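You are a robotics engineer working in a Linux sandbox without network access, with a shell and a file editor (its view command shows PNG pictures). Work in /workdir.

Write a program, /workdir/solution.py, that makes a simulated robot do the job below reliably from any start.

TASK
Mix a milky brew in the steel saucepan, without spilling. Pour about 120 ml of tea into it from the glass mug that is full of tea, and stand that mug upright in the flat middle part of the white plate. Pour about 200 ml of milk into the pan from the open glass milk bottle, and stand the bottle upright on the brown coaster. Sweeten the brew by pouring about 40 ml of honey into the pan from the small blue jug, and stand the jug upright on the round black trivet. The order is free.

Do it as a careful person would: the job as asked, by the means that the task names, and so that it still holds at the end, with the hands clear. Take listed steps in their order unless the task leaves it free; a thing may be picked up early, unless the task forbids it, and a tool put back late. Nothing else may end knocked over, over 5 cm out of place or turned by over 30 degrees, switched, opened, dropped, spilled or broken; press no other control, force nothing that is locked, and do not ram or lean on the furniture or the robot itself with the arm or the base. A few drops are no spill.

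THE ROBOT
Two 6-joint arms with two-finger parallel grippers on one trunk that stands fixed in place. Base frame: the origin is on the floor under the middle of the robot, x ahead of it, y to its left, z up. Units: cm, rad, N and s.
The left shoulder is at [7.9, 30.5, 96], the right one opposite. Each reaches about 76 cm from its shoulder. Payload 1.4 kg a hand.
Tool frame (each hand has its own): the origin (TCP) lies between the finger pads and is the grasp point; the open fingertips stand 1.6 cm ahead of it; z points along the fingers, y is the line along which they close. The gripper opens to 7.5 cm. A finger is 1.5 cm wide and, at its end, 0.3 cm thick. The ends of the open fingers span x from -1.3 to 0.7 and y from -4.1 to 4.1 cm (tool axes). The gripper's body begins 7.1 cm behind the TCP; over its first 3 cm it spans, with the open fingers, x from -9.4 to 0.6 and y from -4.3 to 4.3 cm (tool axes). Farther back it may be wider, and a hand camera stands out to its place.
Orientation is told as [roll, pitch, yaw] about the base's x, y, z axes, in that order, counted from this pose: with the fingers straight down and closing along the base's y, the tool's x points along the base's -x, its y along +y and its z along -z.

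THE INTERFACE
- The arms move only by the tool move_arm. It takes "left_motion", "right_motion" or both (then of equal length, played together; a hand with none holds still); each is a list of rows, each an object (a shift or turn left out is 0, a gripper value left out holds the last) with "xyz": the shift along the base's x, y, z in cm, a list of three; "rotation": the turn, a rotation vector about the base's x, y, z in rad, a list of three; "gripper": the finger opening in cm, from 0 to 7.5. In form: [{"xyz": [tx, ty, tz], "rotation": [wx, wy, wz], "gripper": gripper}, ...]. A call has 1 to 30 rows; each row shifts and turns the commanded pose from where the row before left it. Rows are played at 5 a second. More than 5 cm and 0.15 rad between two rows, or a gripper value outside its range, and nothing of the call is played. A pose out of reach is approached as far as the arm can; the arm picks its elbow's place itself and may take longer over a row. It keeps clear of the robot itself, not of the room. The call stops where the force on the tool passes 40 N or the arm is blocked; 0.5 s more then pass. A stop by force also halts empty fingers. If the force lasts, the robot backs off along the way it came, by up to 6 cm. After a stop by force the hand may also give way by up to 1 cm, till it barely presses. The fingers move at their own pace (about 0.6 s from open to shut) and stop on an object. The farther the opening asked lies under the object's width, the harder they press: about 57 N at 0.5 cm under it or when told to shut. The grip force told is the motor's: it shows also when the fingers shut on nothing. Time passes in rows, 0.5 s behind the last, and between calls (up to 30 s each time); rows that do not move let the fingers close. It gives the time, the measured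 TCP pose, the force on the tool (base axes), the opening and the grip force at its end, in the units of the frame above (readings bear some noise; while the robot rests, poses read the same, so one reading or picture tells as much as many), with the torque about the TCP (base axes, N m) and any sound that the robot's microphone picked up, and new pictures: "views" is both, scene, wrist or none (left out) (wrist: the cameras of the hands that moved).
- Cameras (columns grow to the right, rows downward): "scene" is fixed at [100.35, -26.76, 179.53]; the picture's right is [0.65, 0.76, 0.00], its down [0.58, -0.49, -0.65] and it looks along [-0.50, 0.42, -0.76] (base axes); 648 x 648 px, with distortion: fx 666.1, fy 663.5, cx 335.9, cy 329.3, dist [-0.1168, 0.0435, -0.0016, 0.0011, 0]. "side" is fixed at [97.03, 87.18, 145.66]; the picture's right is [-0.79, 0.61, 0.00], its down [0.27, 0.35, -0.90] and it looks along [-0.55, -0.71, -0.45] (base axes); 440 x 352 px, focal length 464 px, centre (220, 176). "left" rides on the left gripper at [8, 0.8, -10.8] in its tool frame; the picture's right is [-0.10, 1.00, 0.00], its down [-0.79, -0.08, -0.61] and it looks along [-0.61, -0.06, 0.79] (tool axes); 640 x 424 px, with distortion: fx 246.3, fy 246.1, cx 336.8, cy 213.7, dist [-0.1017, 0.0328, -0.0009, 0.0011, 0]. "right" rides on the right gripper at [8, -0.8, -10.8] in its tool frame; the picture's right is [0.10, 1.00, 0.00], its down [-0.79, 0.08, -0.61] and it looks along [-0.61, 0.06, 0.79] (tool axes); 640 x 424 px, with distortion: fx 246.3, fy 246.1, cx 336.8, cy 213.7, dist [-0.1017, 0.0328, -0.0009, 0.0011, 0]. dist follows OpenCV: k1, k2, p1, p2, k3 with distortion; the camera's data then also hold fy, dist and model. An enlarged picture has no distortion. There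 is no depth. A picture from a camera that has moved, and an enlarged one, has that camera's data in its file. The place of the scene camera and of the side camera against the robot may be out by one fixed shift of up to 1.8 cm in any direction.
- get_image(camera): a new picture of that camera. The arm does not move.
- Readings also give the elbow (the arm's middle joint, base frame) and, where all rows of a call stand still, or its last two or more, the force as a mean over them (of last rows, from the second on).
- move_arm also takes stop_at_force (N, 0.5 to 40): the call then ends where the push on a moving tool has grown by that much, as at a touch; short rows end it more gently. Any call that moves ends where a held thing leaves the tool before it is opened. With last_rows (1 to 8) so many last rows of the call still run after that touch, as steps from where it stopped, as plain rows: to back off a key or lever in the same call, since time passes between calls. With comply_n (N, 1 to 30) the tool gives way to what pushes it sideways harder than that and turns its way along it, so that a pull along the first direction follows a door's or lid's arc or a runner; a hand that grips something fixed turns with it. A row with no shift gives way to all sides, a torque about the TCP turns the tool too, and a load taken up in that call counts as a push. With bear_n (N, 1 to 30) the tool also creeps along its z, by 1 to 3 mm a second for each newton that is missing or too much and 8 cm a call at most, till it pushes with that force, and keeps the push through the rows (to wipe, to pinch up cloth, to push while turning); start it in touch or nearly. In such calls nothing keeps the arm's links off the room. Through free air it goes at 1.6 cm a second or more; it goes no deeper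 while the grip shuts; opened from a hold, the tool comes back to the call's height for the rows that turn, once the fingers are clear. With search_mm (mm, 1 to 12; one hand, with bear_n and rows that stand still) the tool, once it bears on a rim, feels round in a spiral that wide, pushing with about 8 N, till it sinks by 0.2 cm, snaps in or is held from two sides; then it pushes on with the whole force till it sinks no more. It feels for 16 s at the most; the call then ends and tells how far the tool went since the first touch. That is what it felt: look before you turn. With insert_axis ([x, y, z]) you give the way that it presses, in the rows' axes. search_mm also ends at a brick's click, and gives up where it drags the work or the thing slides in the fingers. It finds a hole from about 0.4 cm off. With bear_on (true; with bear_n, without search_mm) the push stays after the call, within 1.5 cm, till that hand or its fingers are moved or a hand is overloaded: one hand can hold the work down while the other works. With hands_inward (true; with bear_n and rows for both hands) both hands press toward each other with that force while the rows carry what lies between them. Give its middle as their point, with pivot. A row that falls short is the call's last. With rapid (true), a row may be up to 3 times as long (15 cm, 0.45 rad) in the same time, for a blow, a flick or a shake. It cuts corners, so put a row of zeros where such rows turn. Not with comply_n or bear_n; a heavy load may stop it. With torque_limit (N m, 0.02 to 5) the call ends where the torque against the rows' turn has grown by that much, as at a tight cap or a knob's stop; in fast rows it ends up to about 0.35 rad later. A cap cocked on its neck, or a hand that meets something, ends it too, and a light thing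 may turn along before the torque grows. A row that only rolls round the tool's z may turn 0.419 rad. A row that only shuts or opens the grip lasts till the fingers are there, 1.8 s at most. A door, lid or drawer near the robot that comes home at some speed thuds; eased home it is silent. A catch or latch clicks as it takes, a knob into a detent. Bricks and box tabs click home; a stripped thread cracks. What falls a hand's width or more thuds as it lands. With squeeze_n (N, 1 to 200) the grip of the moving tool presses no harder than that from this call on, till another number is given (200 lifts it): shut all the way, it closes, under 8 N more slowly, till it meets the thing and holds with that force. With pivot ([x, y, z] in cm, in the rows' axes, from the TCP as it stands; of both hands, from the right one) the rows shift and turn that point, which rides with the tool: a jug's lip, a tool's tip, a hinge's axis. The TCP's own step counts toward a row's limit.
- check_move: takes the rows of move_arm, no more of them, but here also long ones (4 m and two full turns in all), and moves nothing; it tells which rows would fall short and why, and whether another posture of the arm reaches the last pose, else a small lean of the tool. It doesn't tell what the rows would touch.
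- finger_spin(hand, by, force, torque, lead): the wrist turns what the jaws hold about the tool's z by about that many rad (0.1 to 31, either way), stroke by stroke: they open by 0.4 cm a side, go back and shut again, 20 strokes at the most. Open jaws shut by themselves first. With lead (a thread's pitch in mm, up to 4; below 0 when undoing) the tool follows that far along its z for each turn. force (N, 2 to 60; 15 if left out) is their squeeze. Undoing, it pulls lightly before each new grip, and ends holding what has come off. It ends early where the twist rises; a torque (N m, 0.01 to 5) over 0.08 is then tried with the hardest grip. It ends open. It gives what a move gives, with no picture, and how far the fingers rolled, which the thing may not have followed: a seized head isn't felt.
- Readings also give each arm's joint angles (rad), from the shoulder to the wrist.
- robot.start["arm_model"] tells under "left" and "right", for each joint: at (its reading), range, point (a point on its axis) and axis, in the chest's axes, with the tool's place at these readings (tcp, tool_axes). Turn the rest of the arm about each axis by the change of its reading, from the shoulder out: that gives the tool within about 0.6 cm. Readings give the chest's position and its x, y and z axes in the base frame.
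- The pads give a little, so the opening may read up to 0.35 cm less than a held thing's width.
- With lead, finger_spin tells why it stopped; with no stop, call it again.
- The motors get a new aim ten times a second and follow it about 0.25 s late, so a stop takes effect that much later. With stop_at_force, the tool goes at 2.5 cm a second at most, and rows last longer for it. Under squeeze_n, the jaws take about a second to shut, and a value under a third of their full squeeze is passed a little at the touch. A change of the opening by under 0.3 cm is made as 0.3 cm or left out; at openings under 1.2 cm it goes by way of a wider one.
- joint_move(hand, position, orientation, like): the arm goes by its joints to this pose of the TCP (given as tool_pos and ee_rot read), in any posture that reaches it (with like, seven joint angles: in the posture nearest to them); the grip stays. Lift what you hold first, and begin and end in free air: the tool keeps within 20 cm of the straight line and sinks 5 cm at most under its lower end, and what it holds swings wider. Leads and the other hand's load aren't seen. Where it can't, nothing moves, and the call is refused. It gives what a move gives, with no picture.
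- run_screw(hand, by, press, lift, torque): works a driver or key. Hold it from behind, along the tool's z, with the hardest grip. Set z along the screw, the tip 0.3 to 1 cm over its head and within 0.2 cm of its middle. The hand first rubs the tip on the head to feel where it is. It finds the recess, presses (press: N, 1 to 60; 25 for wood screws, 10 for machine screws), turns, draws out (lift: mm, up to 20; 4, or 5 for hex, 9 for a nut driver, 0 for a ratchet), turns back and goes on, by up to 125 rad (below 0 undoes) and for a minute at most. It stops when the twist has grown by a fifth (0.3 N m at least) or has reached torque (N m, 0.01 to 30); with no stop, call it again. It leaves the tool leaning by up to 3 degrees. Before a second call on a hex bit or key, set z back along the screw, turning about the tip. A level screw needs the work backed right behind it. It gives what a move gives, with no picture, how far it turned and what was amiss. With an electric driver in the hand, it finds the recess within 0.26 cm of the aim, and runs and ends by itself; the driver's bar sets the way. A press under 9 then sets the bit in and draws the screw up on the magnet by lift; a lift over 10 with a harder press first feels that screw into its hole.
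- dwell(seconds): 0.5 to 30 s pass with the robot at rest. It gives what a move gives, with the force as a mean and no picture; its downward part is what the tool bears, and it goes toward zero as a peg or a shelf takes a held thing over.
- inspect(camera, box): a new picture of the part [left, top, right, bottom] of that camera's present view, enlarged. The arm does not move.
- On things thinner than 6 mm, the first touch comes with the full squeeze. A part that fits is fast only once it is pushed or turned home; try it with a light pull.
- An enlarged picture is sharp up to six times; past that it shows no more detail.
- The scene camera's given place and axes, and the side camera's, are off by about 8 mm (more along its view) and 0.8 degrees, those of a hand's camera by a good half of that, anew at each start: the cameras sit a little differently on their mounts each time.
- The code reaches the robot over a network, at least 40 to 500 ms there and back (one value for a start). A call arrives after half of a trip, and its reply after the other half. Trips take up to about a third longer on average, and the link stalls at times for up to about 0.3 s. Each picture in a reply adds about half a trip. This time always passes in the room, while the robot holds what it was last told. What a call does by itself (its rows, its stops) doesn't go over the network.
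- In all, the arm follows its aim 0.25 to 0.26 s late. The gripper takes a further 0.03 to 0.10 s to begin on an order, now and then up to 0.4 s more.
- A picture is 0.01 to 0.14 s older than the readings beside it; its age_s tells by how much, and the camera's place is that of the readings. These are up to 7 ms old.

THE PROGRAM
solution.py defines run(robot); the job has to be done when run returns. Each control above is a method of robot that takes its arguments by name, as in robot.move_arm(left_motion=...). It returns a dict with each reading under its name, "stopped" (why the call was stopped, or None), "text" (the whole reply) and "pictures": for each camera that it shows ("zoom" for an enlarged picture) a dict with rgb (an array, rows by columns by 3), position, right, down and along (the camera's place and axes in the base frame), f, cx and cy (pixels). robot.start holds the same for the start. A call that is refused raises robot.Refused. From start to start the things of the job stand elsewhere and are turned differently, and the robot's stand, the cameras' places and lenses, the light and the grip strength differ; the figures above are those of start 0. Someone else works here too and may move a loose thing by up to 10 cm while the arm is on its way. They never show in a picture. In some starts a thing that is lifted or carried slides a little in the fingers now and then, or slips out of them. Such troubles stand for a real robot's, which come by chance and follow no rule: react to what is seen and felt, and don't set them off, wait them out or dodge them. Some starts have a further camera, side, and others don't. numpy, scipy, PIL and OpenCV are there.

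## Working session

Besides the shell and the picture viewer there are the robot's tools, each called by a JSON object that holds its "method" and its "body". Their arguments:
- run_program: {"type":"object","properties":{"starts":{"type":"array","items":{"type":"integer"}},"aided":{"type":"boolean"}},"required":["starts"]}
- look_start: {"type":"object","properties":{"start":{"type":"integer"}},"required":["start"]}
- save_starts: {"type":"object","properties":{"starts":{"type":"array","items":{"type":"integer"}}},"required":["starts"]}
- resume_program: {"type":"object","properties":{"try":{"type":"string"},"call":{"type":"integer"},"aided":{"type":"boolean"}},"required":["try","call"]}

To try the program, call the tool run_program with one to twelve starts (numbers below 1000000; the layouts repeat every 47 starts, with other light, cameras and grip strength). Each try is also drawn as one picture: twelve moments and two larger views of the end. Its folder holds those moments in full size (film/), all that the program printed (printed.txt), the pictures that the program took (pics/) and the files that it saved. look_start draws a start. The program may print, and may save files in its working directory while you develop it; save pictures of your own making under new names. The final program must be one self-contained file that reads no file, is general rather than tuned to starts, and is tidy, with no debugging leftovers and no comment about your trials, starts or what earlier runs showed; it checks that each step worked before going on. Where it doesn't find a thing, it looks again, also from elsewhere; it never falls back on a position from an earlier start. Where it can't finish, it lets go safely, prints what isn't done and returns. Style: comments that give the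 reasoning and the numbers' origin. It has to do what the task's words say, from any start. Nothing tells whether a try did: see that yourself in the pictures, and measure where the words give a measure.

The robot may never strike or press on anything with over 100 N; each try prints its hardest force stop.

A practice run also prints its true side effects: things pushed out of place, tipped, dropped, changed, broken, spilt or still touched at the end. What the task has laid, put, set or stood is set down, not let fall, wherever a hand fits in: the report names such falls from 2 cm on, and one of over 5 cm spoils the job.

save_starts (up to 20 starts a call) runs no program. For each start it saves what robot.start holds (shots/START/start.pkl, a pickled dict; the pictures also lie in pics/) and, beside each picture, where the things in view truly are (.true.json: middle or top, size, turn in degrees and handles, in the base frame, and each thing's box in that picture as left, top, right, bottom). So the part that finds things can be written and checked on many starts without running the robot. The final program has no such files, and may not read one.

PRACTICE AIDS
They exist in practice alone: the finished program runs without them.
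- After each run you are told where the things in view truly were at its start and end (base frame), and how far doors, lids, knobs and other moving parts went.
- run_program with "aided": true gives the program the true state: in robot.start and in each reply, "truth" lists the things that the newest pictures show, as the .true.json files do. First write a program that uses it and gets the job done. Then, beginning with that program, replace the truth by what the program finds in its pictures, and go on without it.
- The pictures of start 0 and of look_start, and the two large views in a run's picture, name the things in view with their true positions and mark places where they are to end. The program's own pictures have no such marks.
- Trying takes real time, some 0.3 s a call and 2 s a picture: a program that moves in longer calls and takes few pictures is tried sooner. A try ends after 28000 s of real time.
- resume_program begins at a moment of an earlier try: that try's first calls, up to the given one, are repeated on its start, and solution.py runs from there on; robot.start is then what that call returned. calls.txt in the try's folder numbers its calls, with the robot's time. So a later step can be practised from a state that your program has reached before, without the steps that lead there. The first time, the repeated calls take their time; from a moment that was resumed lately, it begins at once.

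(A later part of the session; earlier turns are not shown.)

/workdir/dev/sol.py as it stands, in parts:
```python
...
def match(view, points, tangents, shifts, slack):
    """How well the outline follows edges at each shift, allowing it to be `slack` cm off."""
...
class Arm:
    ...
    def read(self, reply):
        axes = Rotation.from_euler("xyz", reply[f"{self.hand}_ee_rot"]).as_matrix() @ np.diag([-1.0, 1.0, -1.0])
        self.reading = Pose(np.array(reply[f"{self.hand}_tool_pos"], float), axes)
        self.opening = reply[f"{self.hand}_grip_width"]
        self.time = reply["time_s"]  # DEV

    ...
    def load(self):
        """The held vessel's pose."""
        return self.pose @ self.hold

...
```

```bash
cd /workdir/runs; echo "--- slip-outs"; grep -B4 "held thing left" 0[23]*_start*/out.txt | grep -E "left the tool|shut|travel" | cut -c1-230; echo "--- jug shuts"; for d in 03[2346]_start*; do echo $d $(grep -E "^shut (again )?jug" $d/out.txt | awk '{print $NF}'); done | column -c 200
```

```text
--- slip-outs
020_start0/out.txt-travel room 2.3
020_start0/out.txt:   #30 t=71.0 left n=15 [ 41.72  24.57 107.04] F [-0.2 -0.4  0.5] w 0.0 40.2 stopped in row 8 (left hand): the held thing left the tool; the commanded pose is now the measured one stopped in row 8 (left hand): t
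020_start0/out.txt:<run_path>.Trouble: the left arm was stopped: stopped in row 8 (left hand): the held thing left the tool; the commanded pose is now the measured one
020_start11/out.txt-travel room 2.7
020_start11/out.txt:   #102 t=166.9 right n=12 [ 39.21  13.44 116.31] F [3.  1.6 2.8] w 0.0 39.6 stopped in row 10 (right hand): the held thing left the tool; the commanded pose is now the measured one heard: crash stopped in row 
020_start11/out.txt:<run_path>.Trouble: the right arm was stopped: stopped in row 10 (right hand): the held thing left the tool; the commanded pose is now the measured one
026_start0/out.txt-travel room 2.7 3
026_start0/out.txt:   #1161 t=1980.1 left n=8 [ 62.39  23.02 111.3 ] F [-3.2 -0.4 -2.5] w 0.0 28.7 stopped in row 8 (left hand): the held thing left the tool; the commanded pose is now the measured one stopped in row 8 (left hand)
026_start0/out.txt:Trouble: the left arm was stopped: stopped in row 8 (left hand): the held thing left the tool; the commanded pose is now the measured one
026_start8/out.txt-shut jug 5.97
026_start8/out.txt:   #59 t=97.4 right n=8 [ 38.38 -11.38 103.64] F [1.  0.6 0.8] w 0.0 40.2 stopped in row 8 (right hand): the held thing left the tool; the commanded pose is now the measured one stopped in row 8 (right hand): th
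026_start8/out.txt:Trouble: the right arm was stopped: stopped in row 8 (right hand): the held thing left the tool; the commanded pose is now the measured one
027_start0/out.txt-travel (-0.0, 2.5, 3.7) 3
027_start0/out.txt:   #58 t=93.7 left n=18 [ 40.39  22.66 104.8 ] F [-0.7 -0.3 -0.5] w 0.0 32.5 stopped in row 5 (left hand): the held thing left the tool; the commanded pose is now the measured one stopped in row 5 (left hand): t
027_start0/out.txt:Trouble: the left arm was stopped: stopped in row 5 (left hand): the held thing left the tool; the commanded pose is now the measured one
027_start0/out.txt-travel (0.1, 2.8, 0.5) 3
027_start0/out.txt:   #114 t=192.8 left n=16 [ 47.8   26.21 112.87] F [ 0.6  0.5 -0.8] w 0.0 41.8 stopped in row 14 (left hand): the held thing left the tool; the commanded pose is now the measured one heard: crash stopped in row 
027_start0/out.txt:Trouble: the left arm was stopped: stopped in row 14 (left hand): the held thing left the tool; the commanded pose is now the measured one
027_start8/out.txt-shut bottle 6.46
027_start8/out.txt:   #278 t=473.9 right n=8 [ 42.19  14.79 108.3 ] F [ 0.  -0.3  0.4] w 3.52 54.6 stopped in row 7 (right hand): the held thing left the tool; the commanded pose is now the measured one stopped in row 7 (right han
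027_start8/out.txt:Trouble: the right arm was stopped: stopped in row 7 (right hand): the held thing left the tool; the commanded pose is now the measured one
028_start0/out.txt-shut jug 5.99
028_start0/out.txt:   #55 t=97.7 left n=10 [ 39.62  21.31 103.16] F [ 0.6 -0.2  0.1] w 0.0 44.0 stopped in row 10 (left hand): the held thing left the tool; the commanded pose is now the measured one stopped in row 10 (left hand):
028_start12/out.txt-shut bottle 6.16
028_start12/out.txt:   #267 t=535.6 left n=10 [ 62.34  46.73 108.48] F [4.5 2.1 2.1] w 3.8 56.9 stopped in row 7 (left hand): the held thing left the tool; the commanded pose is now the measured one stopped in row 7 (left hand): t
028_start14/out.txt-shut jug 5.97
028_start14/out.txt:   #54 t=75.8 left n=10 [ 43.61  20.81 103.55] F [-2.6  0.7 -2.7] w 0.0 39.0 stopped in row 10 (left hand): the held thing left the tool; the commanded pose is now the measured one stopped in row 10 (left hand)
028_start15/out.txt-shut bottle 6.47
028_start15/out.txt:   #297 t=443.1 left n=9 [ 56.16  48.11 106.47] F [-1.1 -0.8 -0.1] w 3.67 51.6 stopped in row 9 (left hand): the held thing left the tool; the commanded pose is now the measured one stopped in row 9 (left hand)
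028_start15/out.txt:   #362 t=543.6 left n=19 [ 59.31  27.92 121.31] F [ 0.3 -0.4  0.4] w 0.0 38.0 stopped in row 16 (left hand): the held thing left the tool; the commanded pose is now the measured one heard: thud stopped in row 
028_start16/out.txt-shut jug 6.1
028_start16/out.txt:   #68 t=95.6 right n=9 [ 41.89  12.97 106.5 ] F [ 0.   0.3 -0.3] w 0.0 42.2 stopped in row 8 (right hand): the held thing left the tool; the commanded pose is now the measured one stopped in row 8 (right hand)
028_start16/out.txt-shut bottle 6.51
028_start16/out.txt:   #366 t=567.9 left n=9 [ 59.09  41.34 108.25] F [-1.1 -0.5 -0.2] w 3.58 54.3 stopped in row 6 (left hand): the held thing left the tool; the commanded pose is now the measured one stopped in row 6 (left hand)
028_start16/out.txt-shut bottle 6.41
028_start16/out.txt:   #406 t=635.5 left n=9 [ 58.5   42.34 108.9 ] F [-2.7  0.7  1.2] w 3.54 55.3 stopped in row 9 (left hand): the held thing left the tool; the commanded pose is now the measured one stopped in row 9 (left hand)
029_start15/out.txt-travel (-0.5, 3.0, 8.9) 2
029_start15/out.txt:   #78 t=102.1 left n=8 [ 56.99  48.24 114.09] F [7.4 5.  4.8] w 0.0 37.8 stopped in row 8 (left hand): the held thing left the tool; the commanded pose is now the measured one heard: thud stopped in row 8 (lef
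030_start40/out.txt-shut jug 5.97
030_start40/out.txt:   #280 t=532.4 left n=10 [ 38.18  18.32 102.6 ] F [-0.4  0.6  0.3] w 0.0 33.6 stopped in row 9 (left hand): the held thing left the tool; the commanded pose is now the measured one stopped in row 9 (left hand)
030_start40/out.txt-travel (-0.5, 3.0, 9.0) 2
030_start40/out.txt:   #517 t=994.7 left n=6 [ 55.11  57.66 110.59] F [1.1 1.7 1.1] w 0.0 44.4 stopped in row 6 (left hand): the held thing left the tool; the commanded pose is now the measured one stopped in row 6 (left hand): th
030_start41/out.txt-travel (-0.3, 2.8, 2.8) 3
030_start41/out.txt:   #114 t=205.1 left n=16 [ 43.14  10.55 108.84] F [ 0.1  0.2 -0.8] w 0.0 40.1 stopped in row 9 (left hand): the held thing left the tool; the commanded pose is now the measured one stopped in row 9 (left hand)
032_start18/out.txt-travel (-0.5, 3.0, 4.0) 2
032_start18/out.txt:   #358 t=698.0 left n=12 [ 60.23  39.58 115.26] F [0.2 0.9 0.3] w 0.0 42.3 stopped in row 9 (left hand): the held thing left the tool; the commanded pose is now the measured one stopped in row 9 (left hand): t
032_start44/out.txt-shut jug 6.1
032_start44/out.txt:   #141 t=199.2 right n=12 [ 41.88  25.84 108.07] F [ 0.6 -0.9 -1.3] w 0.0 34.8 stopped in row 10 (right hand): the held thing left the tool; the commanded pose is now the measured one stopped in row 10 (right 
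032_start44/out.txt-shut jug 6.12
032_start44/out.txt:   #185 t=274.2 right n=9 [ 41.32  26.14 106.74] F [-2.8 -5.5 -1.5] w 0.0 37.8 stopped in row 9 (right hand): the held thing left the tool; the commanded pose is now the measured one stopped in row 9 (right han
033_start96/out.txt-shut jug 6.18
033_start96/out.txt:   #66 t=91.3 right n=9 [ 39.11  16.33 104.9 ] F [ 0.6 -0.4 -0.3] w 0.0 40.4 stopped in row 9 (right hand): the held thing left the tool; the commanded pose is now the measured one stopped in row 9 (right hand)
036_start119/out.txt-travel (-0.5, 3.0, 1.1) 3
036_start119/out.txt:   #67 t=119.1 left n=8 [ 42.25 -13.34 114.7 ] F [-0.7 -0.5 -0.3] w 0.0 41.5 stopped in row 8 (left hand): the held thing left the tool; the commanded pose is now the measured one heard: thud stopped in row 8 
036_start153/out.txt-travel (0.2, 1.0, 3.1) 3
036_start153/out.txt:   #165 t=261.0 right n=12 [ 39.71  17.71 112.87] F [ 0.6 -0.3 -0.2] w 0.0 40.5 stopped in row 8 (right hand): the held thing left the tool; the commanded pose is now the measured one stopped in row 8 (right h
--- jug shutsbash: column: command not found
```

```bash
cd /workdir/src; sed -n 1,130p e_plan.py
```

```text
# ---------------------------------------------------------------- planning

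AMPLE = 3.0   # clearances are followed up to this, cm
ENOUGH = 2.2  # more than this makes a plan no better: the map is good to 0.7 cm, the hand to 0.5
AZIMUTHS = np.arange(-170, 181, 10) * DEG


def things_gap(things, points, radii):
    """Least distance of each set of balls (..., n, 3) from the things."""
    gaps, radii = np.full(points.shape[:-1], AMPLE), np.broadcast_to(radii, points.shape[:-1])
    for name, pose in things.items():
        shape, own = SHAPES[name], placed(SHAPES[name].balls, pose)
        margin = AMPLE + radii.max(initial=0) + 1.5
        near = points[..., 2] < own[:, 2].max() + margin
        for axis in (0, 1):
            near &= (points[..., axis] > own[:, axis].min() - margin) & (points[..., axis] < own[:, axis].max() + margin)
        local = (points[near] - pose.p) @ pose.R
        gaps[near] = np.minimum(gaps[near], np.minimum(shape.body_gap(local), shape.handle_gap(local)) - radii[near])
    return gaps.min(-1)


def without(things, *names):
    return {name: pose for name, pose in things.items() if name not in names}


class Mover:
    """One hand, with or without a vessel in it; `hold` is the vessel's pose in the tool frame."""

    def __init__(self, hand, vessel=None, hold=None, opening=OPEN):
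        self.hand, self.vessel, self.hold = hand, vessel, hold
        self.balls = hand_balls(hand, opening)
        self.load = None if vessel is None else SHAPES[vessel].balls

    def gaps(self, tools, arm, things, resting_on=None):
        """At each pose of the ways (the last axis of the stack `tools`), the least gap to the worktop
        and the things. If a way ends with the load standing, `resting_on` lists what it may touch
        besides the worktop, and it may come ever nearer to its neighbours."""
        points = tools.carry(self.balls[:, :3])
        gaps = [things_gap(things, arm, ARM_BALL), things_gap(things, points, self.balls[:, 3]),
                1.5 * (points[..., 2] - self.balls[:, 3] - COUNTER).min(-1)]
        if self.vessel:
            points = (tools @ self.hold).carry(self.load[:, :3])
            gap = things_gap(without(things, *resting_on or ()), points, self.load[:, 3])
            if resting_on is None:
                gaps += [gap, points[..., 2].min(-1) - COUNTER]
            else:
                gaps.append(gap + np.linspace(0, 1.5, gap.shape[-1]))
        return np.minimum.reduce(gaps)

    def clearance(self, tools, things, resting_on=None):
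        """For each way, its least gap or room to the arm's limits."""
        tools = tools.full()
        room, arm = posture(self.hand, tools)
        room = np.array(np.minimum(room.min(-1), AMPLE))
        live = room > 0
        room[live] = np.minimum(room[live], self.gaps(tools.at(live), arm[live], things, resting_on).min(-1))
        return room - (room <= 0)  # so that no lesser cost makes a touch look like the better choice

    def overload(self, tools):
        """The cost of postures in which the load bends the hand down far. From about 15 degrees
        on, friction included, the robot takes itself for blocked and lets the hand sink."""
        give = sag(self.hand, tools, self.hold.carry(SHAPES[self.vessel].centre[None])[0])
        bent = JOBS[self.vessel].weight() * np.hypot(give[..., 1:4].sum(-1), give[..., 4])
        return 0.5 * np.maximum(bent / DEG - 11.5, 0)

    def tool_for(self, vessel_pose):
        return vessel_pose @ self.hold.inverse()

    def drawn_in(self, pose, farther):
        """The pose drawn toward the shoulder until it is within reach, and `farther` cm more."""
        outward = (pose.p - shoulder(self.hand)) * [1, 1, 0]
        most = max(np.linalg.norm(outward) - 27, 0)
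        draws = np.minimum(np.arange(16), most)
        room = posture(self.hand, pose.shifted(-unit(outward) * draws[:, None]))[0]
        return pose.shifted(-unit(outward) * min(draws[np.minimum(room, 1).argmax()] + farther, most))

    def detours(self, start, end):
        """Ways from `start` to `end` as lists of stops, the plainest first: direct, or lifted and drawn
        in. A steep hand can't rise far, so for the lifted part it may also take on the flatter of the
        two pitches, or raise its fingers by 14 degrees: that spills nothing from an upright vessel."""
        yield [start, end]
        flatter = max(start, end, key=lambda pose: pose.R[2, 2])
        manners = ["plain"]
        if abs(start.R[2, 2] - end.R[2, 2]) > 0.1:
            manners.append("flatter")
        if self.vessel is None or (chain(start, end) @ self.hold).R[:, 2, 2].min() > np.cos(15 * DEG):
            manners.append("raised")
        options = itertools.product((4, 8, 11, 14, 19, 25), (0, 4, 9, 15), range(len(manners)))
        for rise, draw, manner in sorted(options, key=lambda option: np.dot(option, [1, 1.5, 8])):
            stops = [start]
            for pose in (start, end):
                swing = azimuth_of(pose.p - shoulder(self.hand)) - azimuth_of(flatter.p - shoulder(self.hand))
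                axes = {"plain": pose.R, "flatter": turn(UP, swing) @ flatter.R,
                        "raised": turn(heading(azimuth_of(pose.R[:, 2]) - np.pi / 2), 14 * DEG) @ pose.R}[manners[manner]]
                place = np.r_[pose.p[:2], max(pose.p[2], min(start.p[2], end.p[2]) + rise)]
                stops.append(self.drawn_in(Pose(place, axes), draw))
            yield stops + [end]

    def route(self, start, end, things, margin=0.6):
        """The legs of the first detour that keeps well clear, else of the one that lacks least, and
        whether it is safe: `margin` cm from everything, or not much nearer than its ends are."""
        best, least = None, np.inf
        for stops in self.detours(start, end):
            legs = [sweep(self.hand, a, b, 8 + int(np.linalg.norm(b.p - a.p) / 2)) for a, b in zip(stops, stops[1:])]
            path = chain(*legs)
            room, arm = posture(self.hand, path)
            run = np.r_[0, np.cumsum(np.linalg.norm(np.diff(path.p, axis=0), axis=1))]
            lack = 2 * shortfall(room, run, 0.5)
            if lack < least:
                gaps = self.gaps(path, arm, things)
                safe = shortfall(gaps, 0 * run, 1.0) < 1.0 - margin and shortfall(room, 0 * run, 0.0) < 1.0
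                lack = max(lack, shortfall(gaps, run, 2.5)) + 3 * (not safe)
                if lack < least:
                    best, least = ([leg for leg in legs if not np.allclose(leg.R[0], leg.R[-1]) or np.ptp(leg.p, axis=0).any()], safe), lack
                    self.dev = round(float(lack), 1), round(float(gaps.min()), 1), round(float(room.min()), 1)  # DEV
            if least < 0.3:
                break
        return best


def shortfall(room, run, wanted):
    """By how much the room along a way is less than wanted. Near the ends, which may be tight, it
    only has to grow by a quarter of the way `run` from them."""
    return (np.minimum(np.minimum(room[0] + run / 4, room[-1] + (run[-1] - run) / 4), wanted) - room).max()


def slides(tools, offsets, count=4):
    """Straight ways that end at `tools` and begin `offsets` (back, up) from them. With a third
    number, the fingers begin raised by so many degrees, and are as they should be 2/3 along."""
    tools, (back, up, raised) = tools.full(), (*offsets, 0)[:3]
```

View /workdir/runs/036_start119/film.png

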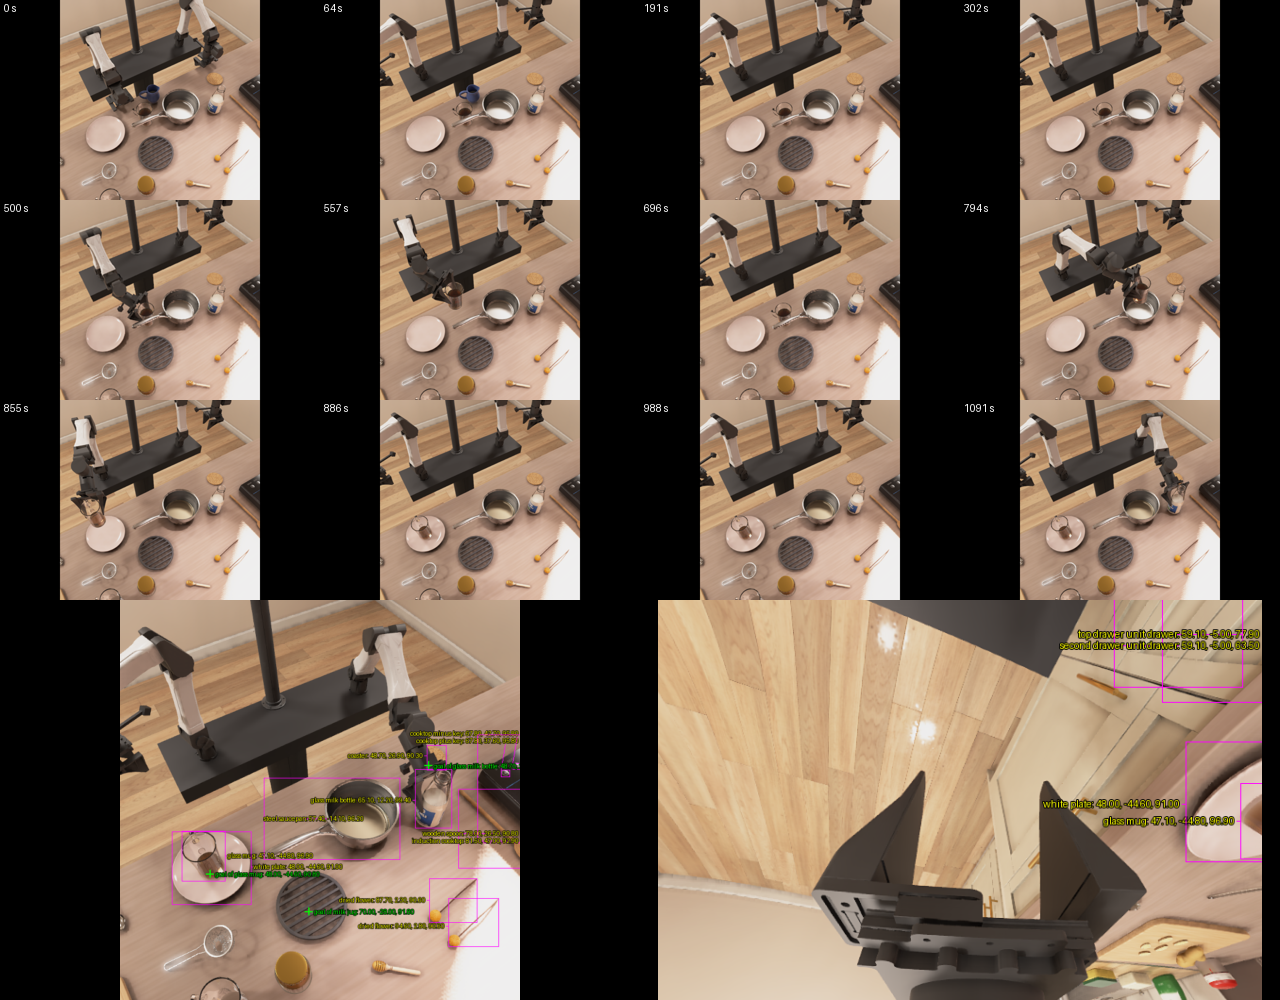

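```bash
cd /workdir/dev; cat show.py; cat > t80.py <<'EOF'
import pickle,sys,cv2,numpy as np
ims=[]
for run,calls in [('036_start119',(62,65,66)),('036_start153',(160,163,164))]:
    LOG,V=pickle.load(open(f'/workdir/runs/{run}/log.pkl','rb'))
    row=[]
    for v in V:
        if v['tag']=='hold' and v['call'] in calls:
            im=cv2.imdecode(v['jpg'],1)[...,::-1]; row.append(cv2.resize(im,(640,424)))
    print(run,len(row)); ims.append(np.hstack([row[0],row[-1]]))
    k,kw,r=LOG[calls[-1]]; print(kw); print(r['text'][:900])
cv2.imwrite('/workdir/viz/m.png',np.vstack(ims))
EOF
python3 t80.py; sed -n 130,352p ../src/e_plan.py
```

```text
from sol import *
import pickle,sys,glob
np.set_printoptions(precision=2,suppress=True,linewidth=200)
def last(s): return sorted(glob.glob(f'/workdir/runs/*_start{s}'))[-1] if str(s).isdigit() else sorted(glob.glob(f'/workdir/runs/{s}*'),key=len)[0]
def logs(s): return pickle.load(open(last(s)+'/log.pkl','rb'))
def view(d):
    c=Pose(*d['cam']);v=View(dict(rgb=cv2.imdecode(d['jpg'],1),position=c.p,right=c.R[:,0],down=c.R[:,1],along=c.R[:,2],f=d['focal'][0],fy=d['focal'][1],cx=d['centre'][0]+.5,cy=d['centre'][1]+.5,dist=d['dist']))
    v.white=d['white'];v.screens=d['screens'].astype(float);return v
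def dots(im,v,P,col,r=1.2):
    for u in v.project(P):
        if np.abs(u).max()<3000: cv2.circle(im,(int(u[0]*16),int(u[1]*16)),int(r*16),col,-1,cv2.LINE_AA,4)
def drawn(v,items=(),marks=None):
    im=v.rgb[:,:,::-1].copy()
    for n,p in items:
        P,_=seen_outline(v,SHAPES[n],p);ok=v.sees(P);dots(im,v,P[ok],(0,255,0));dots(im,v,P[~ok],(0,0,255),.8)
    if marks is not None: dots(im,v,np.array(marks),(255,255,0),1)
    return im[::-1,::-1].copy() if v.camera.R[2,1]>0.05 else im
def sheet(items,cols=4,w=480,out='/workdir/viz/m.png'):
    from mont import montage
    montage([(t,im[:,:,::-1]) for t,im in items],out,cols,w)
def pic(d,over=True): return drawn(view(d),[(d['name'],Pose(*d['pose']))] if over and d['pose'] is not None else [],d.get('marks') if over else None)
if __name__=='__main__':
    items=[]
    for s in sys.argv[1].split(','):
        L,V=logs(s);sel=sys.argv[2] if len(sys.argv)>2 else ''
        if sel=='?': print([(i,d['tag'],d['name']) for i,d in enumerate(V)]);continue
        idx=eval(sel) if sel[:1] in '[r' and sel[:2]!='re' and sel[:2]!='ri' and sel else [i for i,d in enumerate(V) if __import__('re').search(sel,f"{d['tag']} {d['name']}")]
        items+=[(f"{s}/{i} {V[i]['tag']}",pic(V[i],len(sys.argv)<6)) for i in idx if i<len(V)]
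    if items: sheet(items[:40],*[int(a) for a in sys.argv[3:5]])
036_start119 3
{'left_motion': [{'xyz': [-0.01, 0.01, 0.26], 'rotation': [0.0, 0.0, 0.0]}, {'xyz': [-0.03, 0.02, 0.79], 'rotation': [-0.0, -0.0, 0.0]}, {'xyz': [-0.04, 0.04, 1.32], 'rotation': [0.0, -0.0, 0.0]}, {'xyz': [-0.05, 0.05, 1.58], 'rotation': [0.0, 0.0, 0.0]}, {'xyz': [-0.06, 0.04, 1.59], 'rotation': [0.0001, 0.0001, 0.0]}, {'xyz': [-0.05, 0.04, 1.31], 'rotation': [0.0001, 0.0001, 0.0]}, {'xyz': [-0.02, 0.03, 0.8], 'rotation': [0.0001, 0.0001, 0.0]}, {'xyz': [-0.01, 0.01, 0.26], 'rotation': [0.0, 0.0001, 0.0]}]}
time_s: 119.1
left_tool_pos: [42.25, -13.34, 114.7]
left_ee_rot: [0.353, -1.18, -1.838]
left_contact_force: [-0.7, -0.5, -0.3]
left_torque: [-0.01, 0.0, -0.02]
left_grip_width: 0.0
left_grasp_force: 41.5
left_joint angles: [0.714, 0.517, 0.0, 0.922, 0.614, 0.885, -0.461]
left_elbow: [17.4, 20.11, 119.0]
right_tool_pos: [10.6, -50.01, 99.94]
right_ee_rot: [-0.021, 0.0, -1.337]
right_contact_force: [0.0, 0.2, 0.3]
right_torque: [0.04, 0.0, -0.04]
right_grip_width: 7.5
right_grasp_force: 0.1
right_joint angles: [-1.328, -0.086, 0.0, 1.829, 1.396, 1.592, 0.009]
right_elbow: [5.9, -29.79, 122.29]
left joints allow a turn about the tool's z of: [1.571, -2.443]
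chest position: [-0.0, -0.0, 96.02]
chest axes: [[1.0, 0.0, 0.0], [0.0, 1.0, 0.0], [0.0, 0.0, 1.0]]
heard: thud
stopped in row 8 (left hand): the held thing left the tool; the commanded pose is now the measured one
036_start153 3
{'right_motion': [{'xyz': [-0.09, -0.12, 0.2], 'rotation': [-0.0001, 0.0001, 0.0]}, {'xyz': [-0.28, -0.37, 0.58], 'rotation': [-0.0002, 0.0003, -0.0]}, {'xyz': [-0.46, -0.61, 0.98], 'rotation': [-0.0004, 0.0004, -0.0001]}, {'xyz': [-0.56, -0.74, 1.17], 'rotation': [-0.0004, 0.0005, -0.0002]}, {'xyz': [-0.54, -0.74, 1.17], 'rotation': [-0.0004, 0.0004, -0.0001]}, {'xyz': [-0.54, -0.75, 1.18], 'rotation': [-0.0005, 0.0005, -0.0001]}, {'xyz': [-0.53, -0.75, 1.17], 'rotation': [-0.0004, 0.0005, -0.0001]}, {'xyz': [-0.53, -0.75, 1.17], 'rotation': [-0.0005, 0.0005, -0.0001]}, {'xyz': [-0.52, -0.76, 1.18], 'rotation': [-0.0004, 0.0005, -0.0002]}, {'xyz': [-0.43, -0.63, 0.98], 'rotation': [-0.0005, 0.0003, -0.0001]}, {'xyz': [-0.26, -0.39, 0.58], 'rotation': [-0.0002, 0.0003, -0.0]}, {'xyz': [-0.08, -0.12, 0.2], 'rotation': [-0.0001, 0.0001, -0.0001]}]}
time_s: 261.0
left_tool_pos: [11.24, 49.33, 99.93]
left_ee_rot: [-0.033, 0.078, 1.257]
left_contact_force: [0.5, -0.7, 0.3]
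left_torque: [-0.01, -0.01, 0.02]
left_grip_width: 7.49
left_grasp_force: 0.0
left_joint angles: [-1.316, -0.033, 0.0, 1.799, 1.456, 1.543, -0.059]
left_elbow: [6.29, 31.1, 122.39]
right_tool_pos: [39.71, 17.71, 112.87]
right_ee_rot: [0.723, -1.422, -0.639]
right_contact_force: [0.6, -0.3, -0.2]
right_torque: [0.06, -0.05, 0.05]
right_grip_width: 0.0
right_grasp_force: 40.5
right_joint angles: [1.201, 0.604, 0.0, 1.082, 0.133, 2.67, 0.321]
right_elbow: [12.12, -14.2, 117.69]
right joints allow a turn about the tool's z of: [1.745, -2.269]
chest position: [-0.01, -0.01, 96.0]
chest axes: [[1.0, 0.0, 0.0], [0.0, 1.0, 0.0], [0.0, 0.0, 1.0]]
stopped in row 8 (right hand): the held thing left the tool; the commanded pose is now the measured one
    tools, (back, up, raised) = tools.full(), (*offsets, 0)[:3]
    shares, azimuth = np.linspace(1, 0, count), azimuth_of(tools.R[..., None, :, 2])
    return Pose(tools.p[..., None, :] + (up * UP - back * heading(azimuth)) * shares[:, None],
                turn(heading(azimuth - np.pi / 2), raised * DEG * np.maximum(1.5 * shares - 0.5, 0)) @ tools.R[..., None, :, :])


def strain(hand, tools):
    """How far the fingers point away from the arm's own direction (rad); ties go to the least."""
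    return np.abs(wrap(azimuth_of(tools.R[..., 2]) - azimuth_of(tools.p - shoulder(hand))))


class Grasp(NamedTuple):
    hand: str
    vessel: str
    grip: Grip
    hold: Pose  # the vessel's pose in the tool frame

    def mover(self):
        return Mover(self.hand, self.vessel, self.hold, self.grip.width)

    def blind(self):
        """From 0 to 1: how far labels hide the liquid's level from the hand's camera.
        It is enough that a fifth of the wall before it is bare."""
        eye = self.hold.inverse().carry(np.array([[8, 0.8 * SIDE[self.hand], -10.8]]))[0]
        bare = ~SHAPES[self.vessel].labelled(azimuth_of(eye) + span(55 * DEG, 5 * DEG), 5.0, 0.3)
        return max(1 - 5 * bare.mean(), 0)

    def slid(self):
        """How far the vessel has slid down in the fingers."""
        return self.hold.inverse().p[2] - self.grip.height

    def rise(self):
        """How far the open hand has to go up, or down, to where it can pass the vessel."""
        return self.grip.drop - max(self.slid() - 0.3, 0)

    def snugness(self):
        """Clearance between the vessel's handle and the hand, on the way in and when shut."""
        tool, gaps = self.hold.inverse(), []
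        for mover, way in [(Mover(self.hand), slides(tool, self.grip.ways[0], 8)), (self.mover(), tool)]:
            gaps.append((SHAPES[self.vessel].handle_gap(way.carry(mover.balls[:, :3])) - mover.balls[:, 3]).min())
        return min(gaps)


def all_grasps(vessel):
    grasps = []
    for hand, grip in itertools.product(SIDE, JOBS[vessel].grips):
        for pitch, handle in itertools.product(grip.pitches, grip.handles):
            tool = Pose(np.array([-grip.short, 0, grip.height]), tool_axes(0, pitch * DEG))
            grasps.append(Grasp(hand, vessel, grip, tool.inverse() @ upright(np.zeros(3), handle * DEG)))
    return [grasp for grasp in grasps if grasp.snugness() > 0.3]


LIFTS = ((0.0, 4.0), (4.0, 3.5), (0.0, 4.0, 12), (2.0, 3.5, 12))  # (back, up, raised) to where a vessel is lifted, and from where it is set down


class Stand(NamedTuple):
    """Taking a vessel from a place, or putting it there."""
    worth: float  # mainly the least clearance, cm
    pose: Pose
    lift: tuple
    way: tuple
    rise: float


def rate_stands(grasp, poses, things, resting_on=()):
    """The worth of the grasp at each of the vessel's poses, with the best lift and way there."""
    mover, rest = grasp.mover(), without(things, grasp.vessel)
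    tools = mover.tool_for(poses)
    lifts = np.minimum([mover.clearance(slides(tools, lift), rest, resting_on) for lift in LIFTS], ENOUGH)
    above = tools.shifted(grasp.rise() * UP)
    ways = np.minimum([Mover(grasp.hand).clearance(slides(above, way), rest) for way in grasp.grip.ways], ENOUGH)
    worth = np.minimum(lifts.max(0), ways.max(0)) - 0.2 * strain(grasp.hand, tools) - mover.overload(tools)
    return worth, lifts.argmax(0), ways.argmax(0)


def best_stand(grasp, poses, things, resting_on=(), cost=0.0):
    poses = chain(poses)
    worth, lift, way = rate_stands(grasp, poses, things, resting_on)
    i = (worth - cost).argmax()
    return Stand(float((worth - cost)[i]), poses.at(i), LIFTS[lift[i]], grasp.grip.ways[way[i]], grasp.rise())


def all_ways_round(places):
    """A vessel at each of the places, turned every way."""
    return chain(upright(places[:, None], AZIMUTHS))


def plan_on_mat(grasp, things):
    """The best way to stand the vessel on its mat."""
    job = JOBS[grasp.vessel]
    middle = things[job.mat].p + job.seat * UP
    offsets = np.vstack([np.zeros((1, 3))] + [circle(0, job.leeway * k, 8) for k in (0.6, 1) if job.leeway])
    poses = all_ways_round(middle + offsets)
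    offsets = poses.p - middle  # counted from a point 1 cm toward the handle, which is to be over the mat too
    return best_stand(grasp, poses, things, [job.mat], 0.04 * (offsets * (offsets + 2 * poses.R[..., 0])).sum(1))


class Pour(NamedTuple):
    """Tilting a vessel over the pan."""
    worth: float
    lip: np.ndarray    # the point of its rim that the liquid leaves by, in its own frame
    toward: float      # azimuth of the stream
    tilts: np.ndarray
    places: np.ndarray  # of the lip at those tilts

    def vessel_at(self, tilt):
        toward, index = np.asarray(self.toward), np.interp(tilt, self.tilts, np.arange(len(self.tilts)))
        R = turn(np.cross(UP, heading(toward)), tilt) @ turn(UP, toward - azimuth_of(self.lip))
        shares = np.maximum(1 - np.abs(np.asarray(index)[..., None] - np.arange(len(self.tilts))), 0)
        return Pose(shares @ self.places - R @ self.lip, R)


LANDING = 5.2  # the stream stays this near the pan's middle; the pan's inside radius is 8.7 cm


def lip_heights(grasp, lip, tilts):
    """The lowest heights of the lip at which the vessel and the camera's housing stay 2.2 cm above the
    pan's rim; 3 cm for the jug, which may swing. Upright they stay higher, as friction leaves the hand
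    up to 1.5 cm low on the way back."""
    pan, toward = SHAPES["pan"], unit(lip * [1, 1, 0])
    balls = np.vstack([SHAPES[grasp.vessel].balls, placed(hand_balls(grasp.hand, OPEN)[-1:], grasp.hold.inverse())])
    points = (balls[:, :3] - lip) @ np.swapaxes(turn(np.cross(UP, toward), tilts), -1, -2)
    over_pan = np.hypot(points[..., 0], points[..., 1]) < pan.width + 7
    margin = np.interp(tilts, [0, JOBS[grasp.vessel].dry * DEG], [3.6, 3.0 if grasp.vessel == "jug" else 2.2])
    return pan.height + margin + np.where(over_pan, balls[:, 3] - points[..., 2], 0.5).max(-1).clip(0.5)


def stream_gap(grasp, lip, tilts):
    """How far the middle of the falling stream stays from the hand."""
    pour = Pour(0, lip, 0.0, tilts, np.zeros((len(tilts), 3)))
    mover = grasp.mover()
    balls = placed(mover.balls, mover.tool_for(pour.vessel_at(tilts)))
    stream = grid([0], [0], -np.arange(10))
    return (np.linalg.norm(balls[..., None, :3] - stream, axis=-1) - balls[..., 3:]).min()


def plan_pour(grasp, things):
    """The best way to tilt the vessel over the pan. A weak flow clings to the wall and drips from
    the foot, so the lip goes past the pan's middle, as far as the stream's arc allows."""
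    shape, job, mover = SHAPES[grasp.vessel], JOBS[grasp.vessel], grasp.mover()
    pan, rest, toward = things["pan"].p, without(things, grasp.vessel), AZIMUTHS[:, None]
    inward = unit((shoulder(grasp.hand) - pan) * [1, 1, 0])
    # A steep hand can't hold the jug upright over the pan: it comes there tilted a little already.
    starts = [(0, 0)] + (list(itertools.product((15, 30, 45), (0, 8))) if shape.spout else [])  # tilt, and how far drawn in
    best = Pour(-np.inf, *[None] * 4)
    for side, (first, drawn) in itertools.product(grasp.grip.pours, starts):
        lip = shape.lip(np.pi if shape.spout else azimuth_of(grasp.hold.R[2]) + side * DEG)
        tilts = np.r_[np.linspace(first, job.dry, 4)[:-1], np.linspace(job.dry, job.steepest, 6)] * DEG
        # The farther a grip's own lip is from its first choice, the more the weight twists the grip.
        cost = 0.008 * abs(abs(side) - abs(grasp.grip.pours[0])) + 0.005 * first + 0.01 * drawn
        cost += 0.6 * max(2.5 - stream_gap(grasp, lip, tilts[-3:]), 0)
        for nearer, higher in itertools.product((0, 2, 3.5), (0, 1.2, 2.5, 6)):
            if ENOUGH - cost - 0.12 * nearer - 0.1 * higher < best.worth:
                continue
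            ahead = nearer * heading(toward) @ inward
            past = min(np.sqrt(LANDING ** 2 - nearer ** 2) - job.throw, 2.5) - np.maximum(ahead, 0)
            places = pan + (lip_heights(grasp, lip, tilts) + higher)[:, None] * UP + past[..., None] * heading(toward)
            places = places + (nearer + drawn * np.interp(tilts, tilts[[0, 3]], [1, 0]))[:, None] * inward
            tools = mover.tool_for(Pour(0, lip, toward, tilts, places).vessel_at(tilts))
            worth = np.minimum(mover.clearance(tools, rest), ENOUGH) - 0.2 * strain(grasp.hand, tools).mean(-1)
            worth -= cost + 0.12 * nearer + 0.1 * higher + mover.overload(tools).max(-1)
            i = worth.argmax()
            if worth[i] > best.worth:
                best = Pour(float(worth[i]), lip, AZIMUTHS[i], tilts, places[i])
    return best


class Errand(NamedTuple):
    """What to do with one grasp: pour or not, and where to put the vessel (None: on its mat)."""
    worth: float
    grasp: Grasp
    pours: bool
    rest_at: Pose = None
    regrasps: int = 0  # how many further errands the vessel will need

    def tightest(self):
        return self.worth + REGRASP * self.regrasps


REGRASP = 0.5  # what another grasp costs, in cm of clearance
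BLIND = 4.0    # and what it costs to pour without seeing the level: more than any plan is worth


def plan_errand(vessel, things, to_pour, spots, bonus=lambda grasp: 0.0):
    """The first errand of the best chain of up to three that gets the vessel poured and on its mat.
    Between them it may rest at `spots`. A chain is worth as much as its tightest step."""
    grasps, mat = all_grasps(vessel), [JOBS[vessel].mat]
    takes = np.array([best_stand(grasp, things[vessel], things, mat).worth + bonus(grasp) for grasp in grasps])
    if SHAPES[vessel].labels:
        # All grasps of one hand and pitch are alike but for what the labels hide. Enough are the best,
        # the best that shows the level, and those 50 degrees from the best: one of these two shows it.
        count, blind = len(JOBS[vessel].grips[0].handles), np.array([grasp.blind() for grasp in grasps])
        best, seeing = (worth.reshape(-1, count).argmax(1) for worth in (takes, takes - BLIND * blind))
        picks = np.array([best, seeing, best + 5, best - 5] if to_pour else [best]) % count
        picks = np.unique(picks + np.arange(0, len(takes), count))
        grasps, takes = [grasps[i] for i in picks], takes[picks]
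    ends = np.array([plan_on_mat(grasp, things).worth for grasp in grasps])
    pours = np.array([plan_pour(grasp, things).worth - BLIND * grasp.blind() if to_pour else np.inf for grasp in grasps])
    direct = np.minimum.reduce([takes, pours, ends]) + 0.02 * takes
    best = Errand(direct.max(), grasps[direct.argmax()], to_pour)
    if best.worth > ENOUGH - 2 * REGRASP:
        return best

    rests = all_ways_round(spots)
    stands = np.array([rate_stands(grasp, rests, things)[0] for grasp in grasps])
    stands -= 0.005 * np.linalg.norm(rests.p - things[vessel].p, axis=1)

    def onward(limits):
        """For each rest, the worth of going on from there by a grasp that is worth `limits` after."""
        return np.minimum(stands, limits[:, None]).max(0)

    finish = onward(ends)
    again = np.minimum(stands, finish).max(1)  # for each grasp: to another rest, and from there to the mat
    chains = [(to_pour, 1, finish), (to_pour, 2, onward(again))]
    if to_pour:
        chains += [(False, 1, onward(np.minimum(pours, ends))), (False, 2, onward(np.minimum(pours, again)))]
    for pouring, regrasps, later in chains:
        firsts = (np.minimum(takes, pours) if pouring else takes)[:, None]
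        worth = np.minimum(np.minimum(firsts, stands), later) + 0.02 * (firsts + stands + later) / 3 - REGRASP * regrasps
        i, j = np.unravel_index(worth.argmax(), worth.shape)
        if worth[i, j] > best.worth:
            best = Errand(worth[i, j], grasps[i], pouring, rests.at(j), regrasps)
    return best
```

View /workdir/viz/m.png

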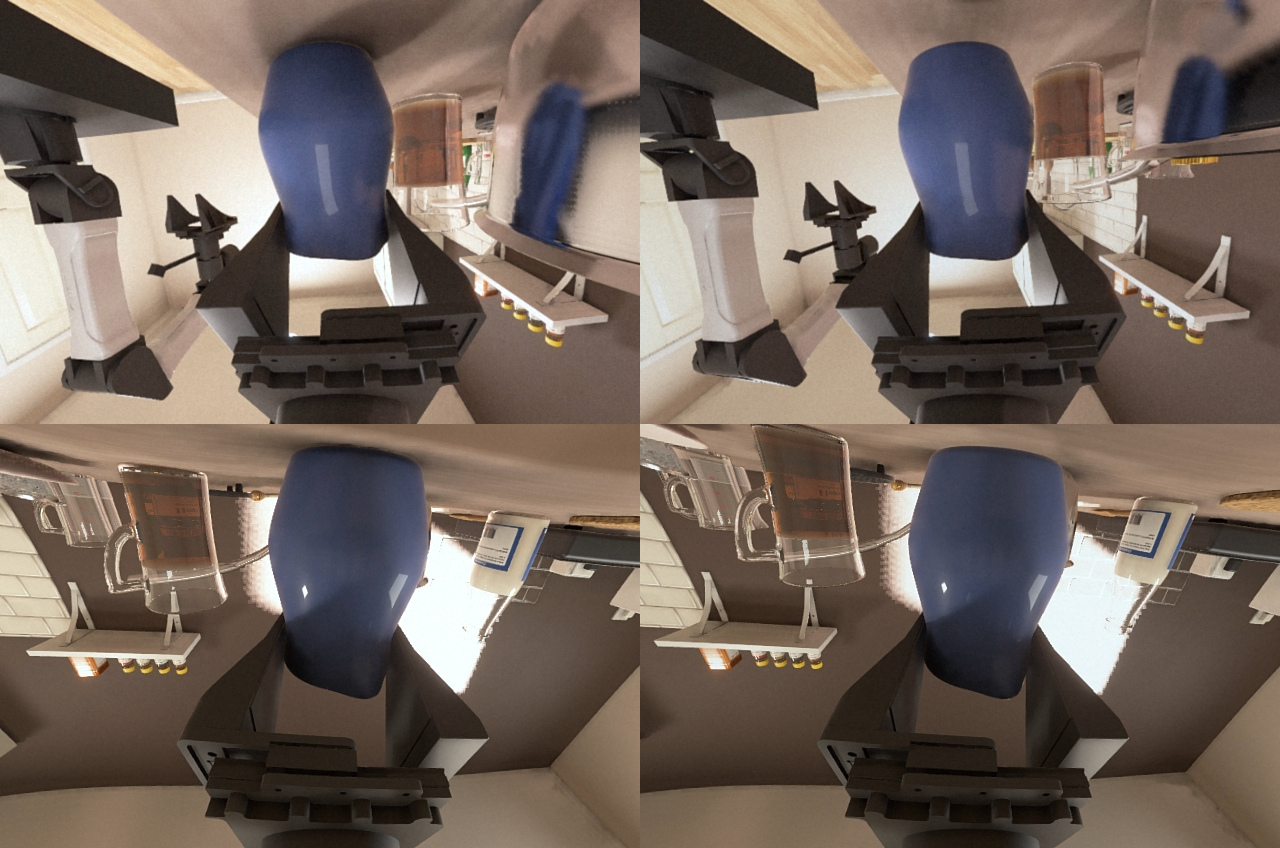

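```bash
cd /workdir/runs; python3 - <<'EOF'
import glob,re
rows=[]
for d in sorted(glob.glob('0[23][0-9]_start*')):
    if d[:3]<'028' or d[:3]=='035': continue
    try: L=open(d+'/out.txt').read().split('\n')
    except: continue
    cur=None
    for i,l in enumerate(L):
        m=re.match(r'shut (again )?(\w+) ([\d.]+)',l)
        if m:
            if m[1] and cur: cur[2]=float(m[3]); continue
            cur=[d,m[2],float(m[3]),'ok',0]; rows.append(cur)
        elif cur and l.startswith('   #') and cur[3]=='ok':
            cur[4]+=1
            if 'held thing left' in l: cur[3]='LOST'
            elif ' w 7.4' in l or ' w 7.5' in l: cur[3]='done'
from collections import Counter
for v in ('jug','mug','bottle'):
    R=[r for r in rows if r[1]==v]; print(v,len(R),'lost',[(r[0],r[2],r[4]) for r in R if r[3]=='LOST'])
print(sorted(Counter((round(r[2],1),r[3]) for r in rows if r[1]=='jug').items()))
EOF
sed -n 1,108p /workdir/src/a_head.py | head -30; grep -n "class Grip" -A75 /workdir/src/c_shapes.py; grep -n '"jug"' -B1 -A6 /workdir/src/c_shapes.py | head -60
```

```text
jug 232 lost [('028_start0', 5.99, 2), ('028_start14', 5.97, 2), ('028_start16', 6.1, 2), ('030_start40', 5.97, 2), ('030_start41', 5.99, 3), ('032_start44', 6.1, 2), ('032_start44', 6.12, 2), ('033_start96', 6.18, 2), ('036_start119', 6.12, 3), ('036_start153', 6.12, 3)]
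mug 101 lost []
bottle 96 lost [('028_start12', 6.16, 2), ('028_start15', 6.47, 2), ('028_start15', 6.45, 9), ('028_start16', 6.51, 2), ('028_start16', 6.41, 2), ('029_start15', 7.01, 3), ('030_start40', 7.16, 3), ('032_start18', 7.11, 3)]
[((5.9, 'done'), 1), ((6.0, 'LOST'), 4), ((6.0, 'done'), 79), ((6.0, 'ok'), 16), ((6.1, 'LOST'), 5), ((6.1, 'done'), 120), ((6.1, 'ok'), 1), ((6.2, 'LOST'), 1), ((6.2, 'done'), 4), ((6.3, 'done'), 1)]
"""Pours tea, milk and honey into the saucepan and stands each vessel on its mat."""

import copy
import itertools
from typing import NamedTuple

import cv2
import numpy as np
from scipy.integrate import cumulative_trapezoid
from scipy.interpolate import PchipInterpolator
from scipy.ndimage import distance_transform_edt
from scipy.optimize import least_squares
from scipy.spatial.transform import Rotation, Slerp

DEG = np.pi / 180
UP = np.array([0.0, 0.0, 1.0])
COUNTER = 90.0  # height of the worktop, cm


class Trouble(Exception):
    """A step did not work out."""


# ---------------------------------------------------------------- geometry

def unit(v):
    return v / (np.linalg.norm(v, axis=-1, keepdims=True) + 1e-12)


def turn(axis, angle=1.0):
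205:class Grip(NamedTuple):
206-    """A way to grip a vessel across its axis."""
207-    height: float
208-    short: float    # how far the grasp point stays short of the axis
209-    pitches: tuple  # of the fingers below the level, degrees
210-    handles: tuple  # angles from the fingers' direction round to the vessel's handle, degrees
211-    ways: tuple     # (back, up) from where the open hand may come, and to where it may leave
212-    pours: tuple = ()  # angles from the fingers' direction round to the lip; empty if it can't pour
213-    width: float = 6.5   # of what lies between the pads
214-    loose: float = 5.6   # an opening under this tells that the vessel has slid too far to go on
215-    amiss: tuple = ()    # (from, to, forward, up): fingers that shut to such an opening should be moved so
216-    drop: float = 0.0    # the way in ends with so many cm straight down
217-    tells: tuple = ((0, -9, 0),)  # (opening, short, height): the least `short` and `height` that an opening goes with
218-
219-    def mended(self, hold, opening):
220-        """The vessel's pose in the tool frame, slid as far as the opening tells that it must have."""
221-        tool, (openings, shorts, heights) = hold.inverse(), np.transpose(self.tells)
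222-        back = -unit(tool.R[:, 2] * [1, 1, 0])
223-        lack = np.interp(opening, openings, shorts) - tool.p @ back, np.interp(opening, openings, heights) - tool.p[2]
224-        return tool.shifted(np.maximum(lack, 0) @ [back, UP]).inverse()
225-
226-
227-class Job(NamedTuple):
228-    liquid: str
229-    millilitres: float
230-    mat: str
231-    seat: float      # height at which the vessel stands on its mat
232-    leeway: float    # how far from the mat's middle it may be put
233-    empty: float     # the vessel's own weight, N
234-    density: float   # N per ml
235-    usual: float     # about how much it holds at first, ml
236-    dry: float       # up to this tilt nothing runs out of it, degrees
237-    steepest: float  # the largest tilt that the pour may need, degrees
238-    throw: float     # how far the stream may have arced beyond the lip when it passes the pan's rim
239-    grips: tuple
240-
241-    def weight(self, volume=None):
242-        return self.empty + self.density * (self.usual if volume is None else volume)
243-
244-
245-# Mug and bottle pour to the side of the fingers: the wrist rolls, which costs no reach, and the
246-# weight bears on the pads instead of twisting between them.
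247-SIDEWAYS = (90, -90, 72, -72, 58, -58)
248-JOBS = {
249-    # The jug's handle is in the way of such a grip. It is taken from above with its spout toward the
250-    # hand's camera, which then looks into it, and pours by raising the fingers. So steep a hand
251-    # doesn't reach far, so the jug is taken anew by a flat grip on its neck for the trivet.
252-    "jug": Job("honey", 40, "trivet", 1.8, 3.2, 2.2, 0.0139, 108, 50, 86, 0.5, (
253-        Grip(8.9, 0.85, (80, 74), (0, 12, -12), ((1.0, 5.5), (7.0, 2.0)), (180,), 6.1, amiss=(6.17, 7.0, 0.0, 0.45)),
254-        Grip(8.5, 0.0, (70, 55), (0, 30, -30, 180, 150, -150), ((2.5, 6.0),)),
255-        Grip(8.4, 0.5, (10, 18, 26), (0, 25, -25, 180, 160, -160), ((9.0, 3.0), (7.0, 6.0), (3.0, 7.0))))),
256-    # The mug's rim is wider than the hand opens, so the hand passes under it, with the handle between
257-    # the fingers or away from them. It stops short of the axis, or the handle would meet the palm.
258-    "mug": Job("tea", 120, "plate", 0.8, 0.0, 2.2, 0.0098, 205, 39, 80, 2.5, (
259-        Grip(6.0, 0.5, (26, 30), (180, 170, -170, 160, -160, 0, 20, -20, 40, -40), ((8.5, 2.0), (7.5, 0.5)), SIDEWAYS,
260-             6.9, 6.75, (6.0, 6.9, 0.25, 0.3), tells=((6.45, 1.5, 0), (7.05, 0.5, 0), (7.5, -0.3, 0))),)),
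261-    # The bottle would slide and swing in a grip on its tapering shoulder, so it is held by its body, at
262-    # its centre of gravity. That is within 0.3 cm of the hand's opening: the fingers come down over the taper.
263-    "bottle": Job("milk", 200, "coaster", 0.6, 0.0, 3.8, 0.0101, 337, 39, 94, 2.5, (
264-        Grip(7.0, 0.6, (24, 26), tuple(range(-170, 181, 10)), ((9.0, 3.0), (7.5, 1.0)), SIDEWAYS,
265-             6.9, 6.5, drop=3.8, tells=((5.0, -9, 13.7), (6.45, -9, 10.7), (6.7, -9, 9.2), (6.8, -9, 0))),)),
266-}
267-
268-
182-        inside=[(0.6, 3.0), (1.2, 3.35), (8, 3.35), (10.1, 3.13), (13.2, 2.37), (16.3, 1.6), (18.8, 1.5)]),
183:    "jug": Shape(
184-        wall=[(0.4, 2.8), (1.5, 3.3), (3.4, 3.75), (5.5, 3.42), (7.75, 2.98), (9.7, 3.08)],
185-        rings=[(9.8, 2.92, 0.17, "all"), (0.4, 2.35, 0.4, "near")], spout=(0.85, 0.42),
186-        patch=[(1.5, 2.2), (3, 2.8), (5, 2.2)], colour=[(-0.55, -0.62, -0.08), (0.45, 0.17, 0.06)],
187-        handle=[(3.3, 8.25), (4.6, 8.7), (6.2, 8.1), (7.08, 6.4), (6.5, 4.5), (5.2, 3.1), (4, 2.6)], girth=(0.43, 0.62),
188-        inside=[(0.5, 2.5), (1.5, 2.97), (3.4, 3.42), (5.5, 3.1), (7.75, 2.66), (10, 2.78)]),
189-    "pan": Shape(
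--
251-    # doesn't reach far, so the jug is taken anew by a flat grip on its neck for the trivet.
252:    "jug": Job("honey", 40, "trivet", 1.8, 3.2, 2.2, 0.0139, 108, 50, 86, 0.5, (
253-        Grip(8.9, 0.85, (80, 74), (0, 12, -12), ((1.0, 5.5), (7.0, 2.0)), (180,), 6.1, amiss=(6.17, 7.0, 0.0, 0.45)),
254-        Grip(8.5, 0.0, (70, 55), (0, 30, -30, 180, 150, -150), ((2.5, 6.0),)),
255-        Grip(8.4, 0.5, (10, 18, 26), (0, 25, -25, 180, 160, -160), ((9.0, 3.0), (7.0, 6.0), (3.0, 7.0))))),
256-    # The mug's rim is wider than the hand opens, so the hand passes under it, with the handle between
257-    # the fingers or away from them. It stops short of the axis, or the handle would meet the palm.
258-    "mug": Job("tea", 120, "plate", 0.8, 0.0, 2.2, 0.0098, 205, 39, 80, 2.5, (
```

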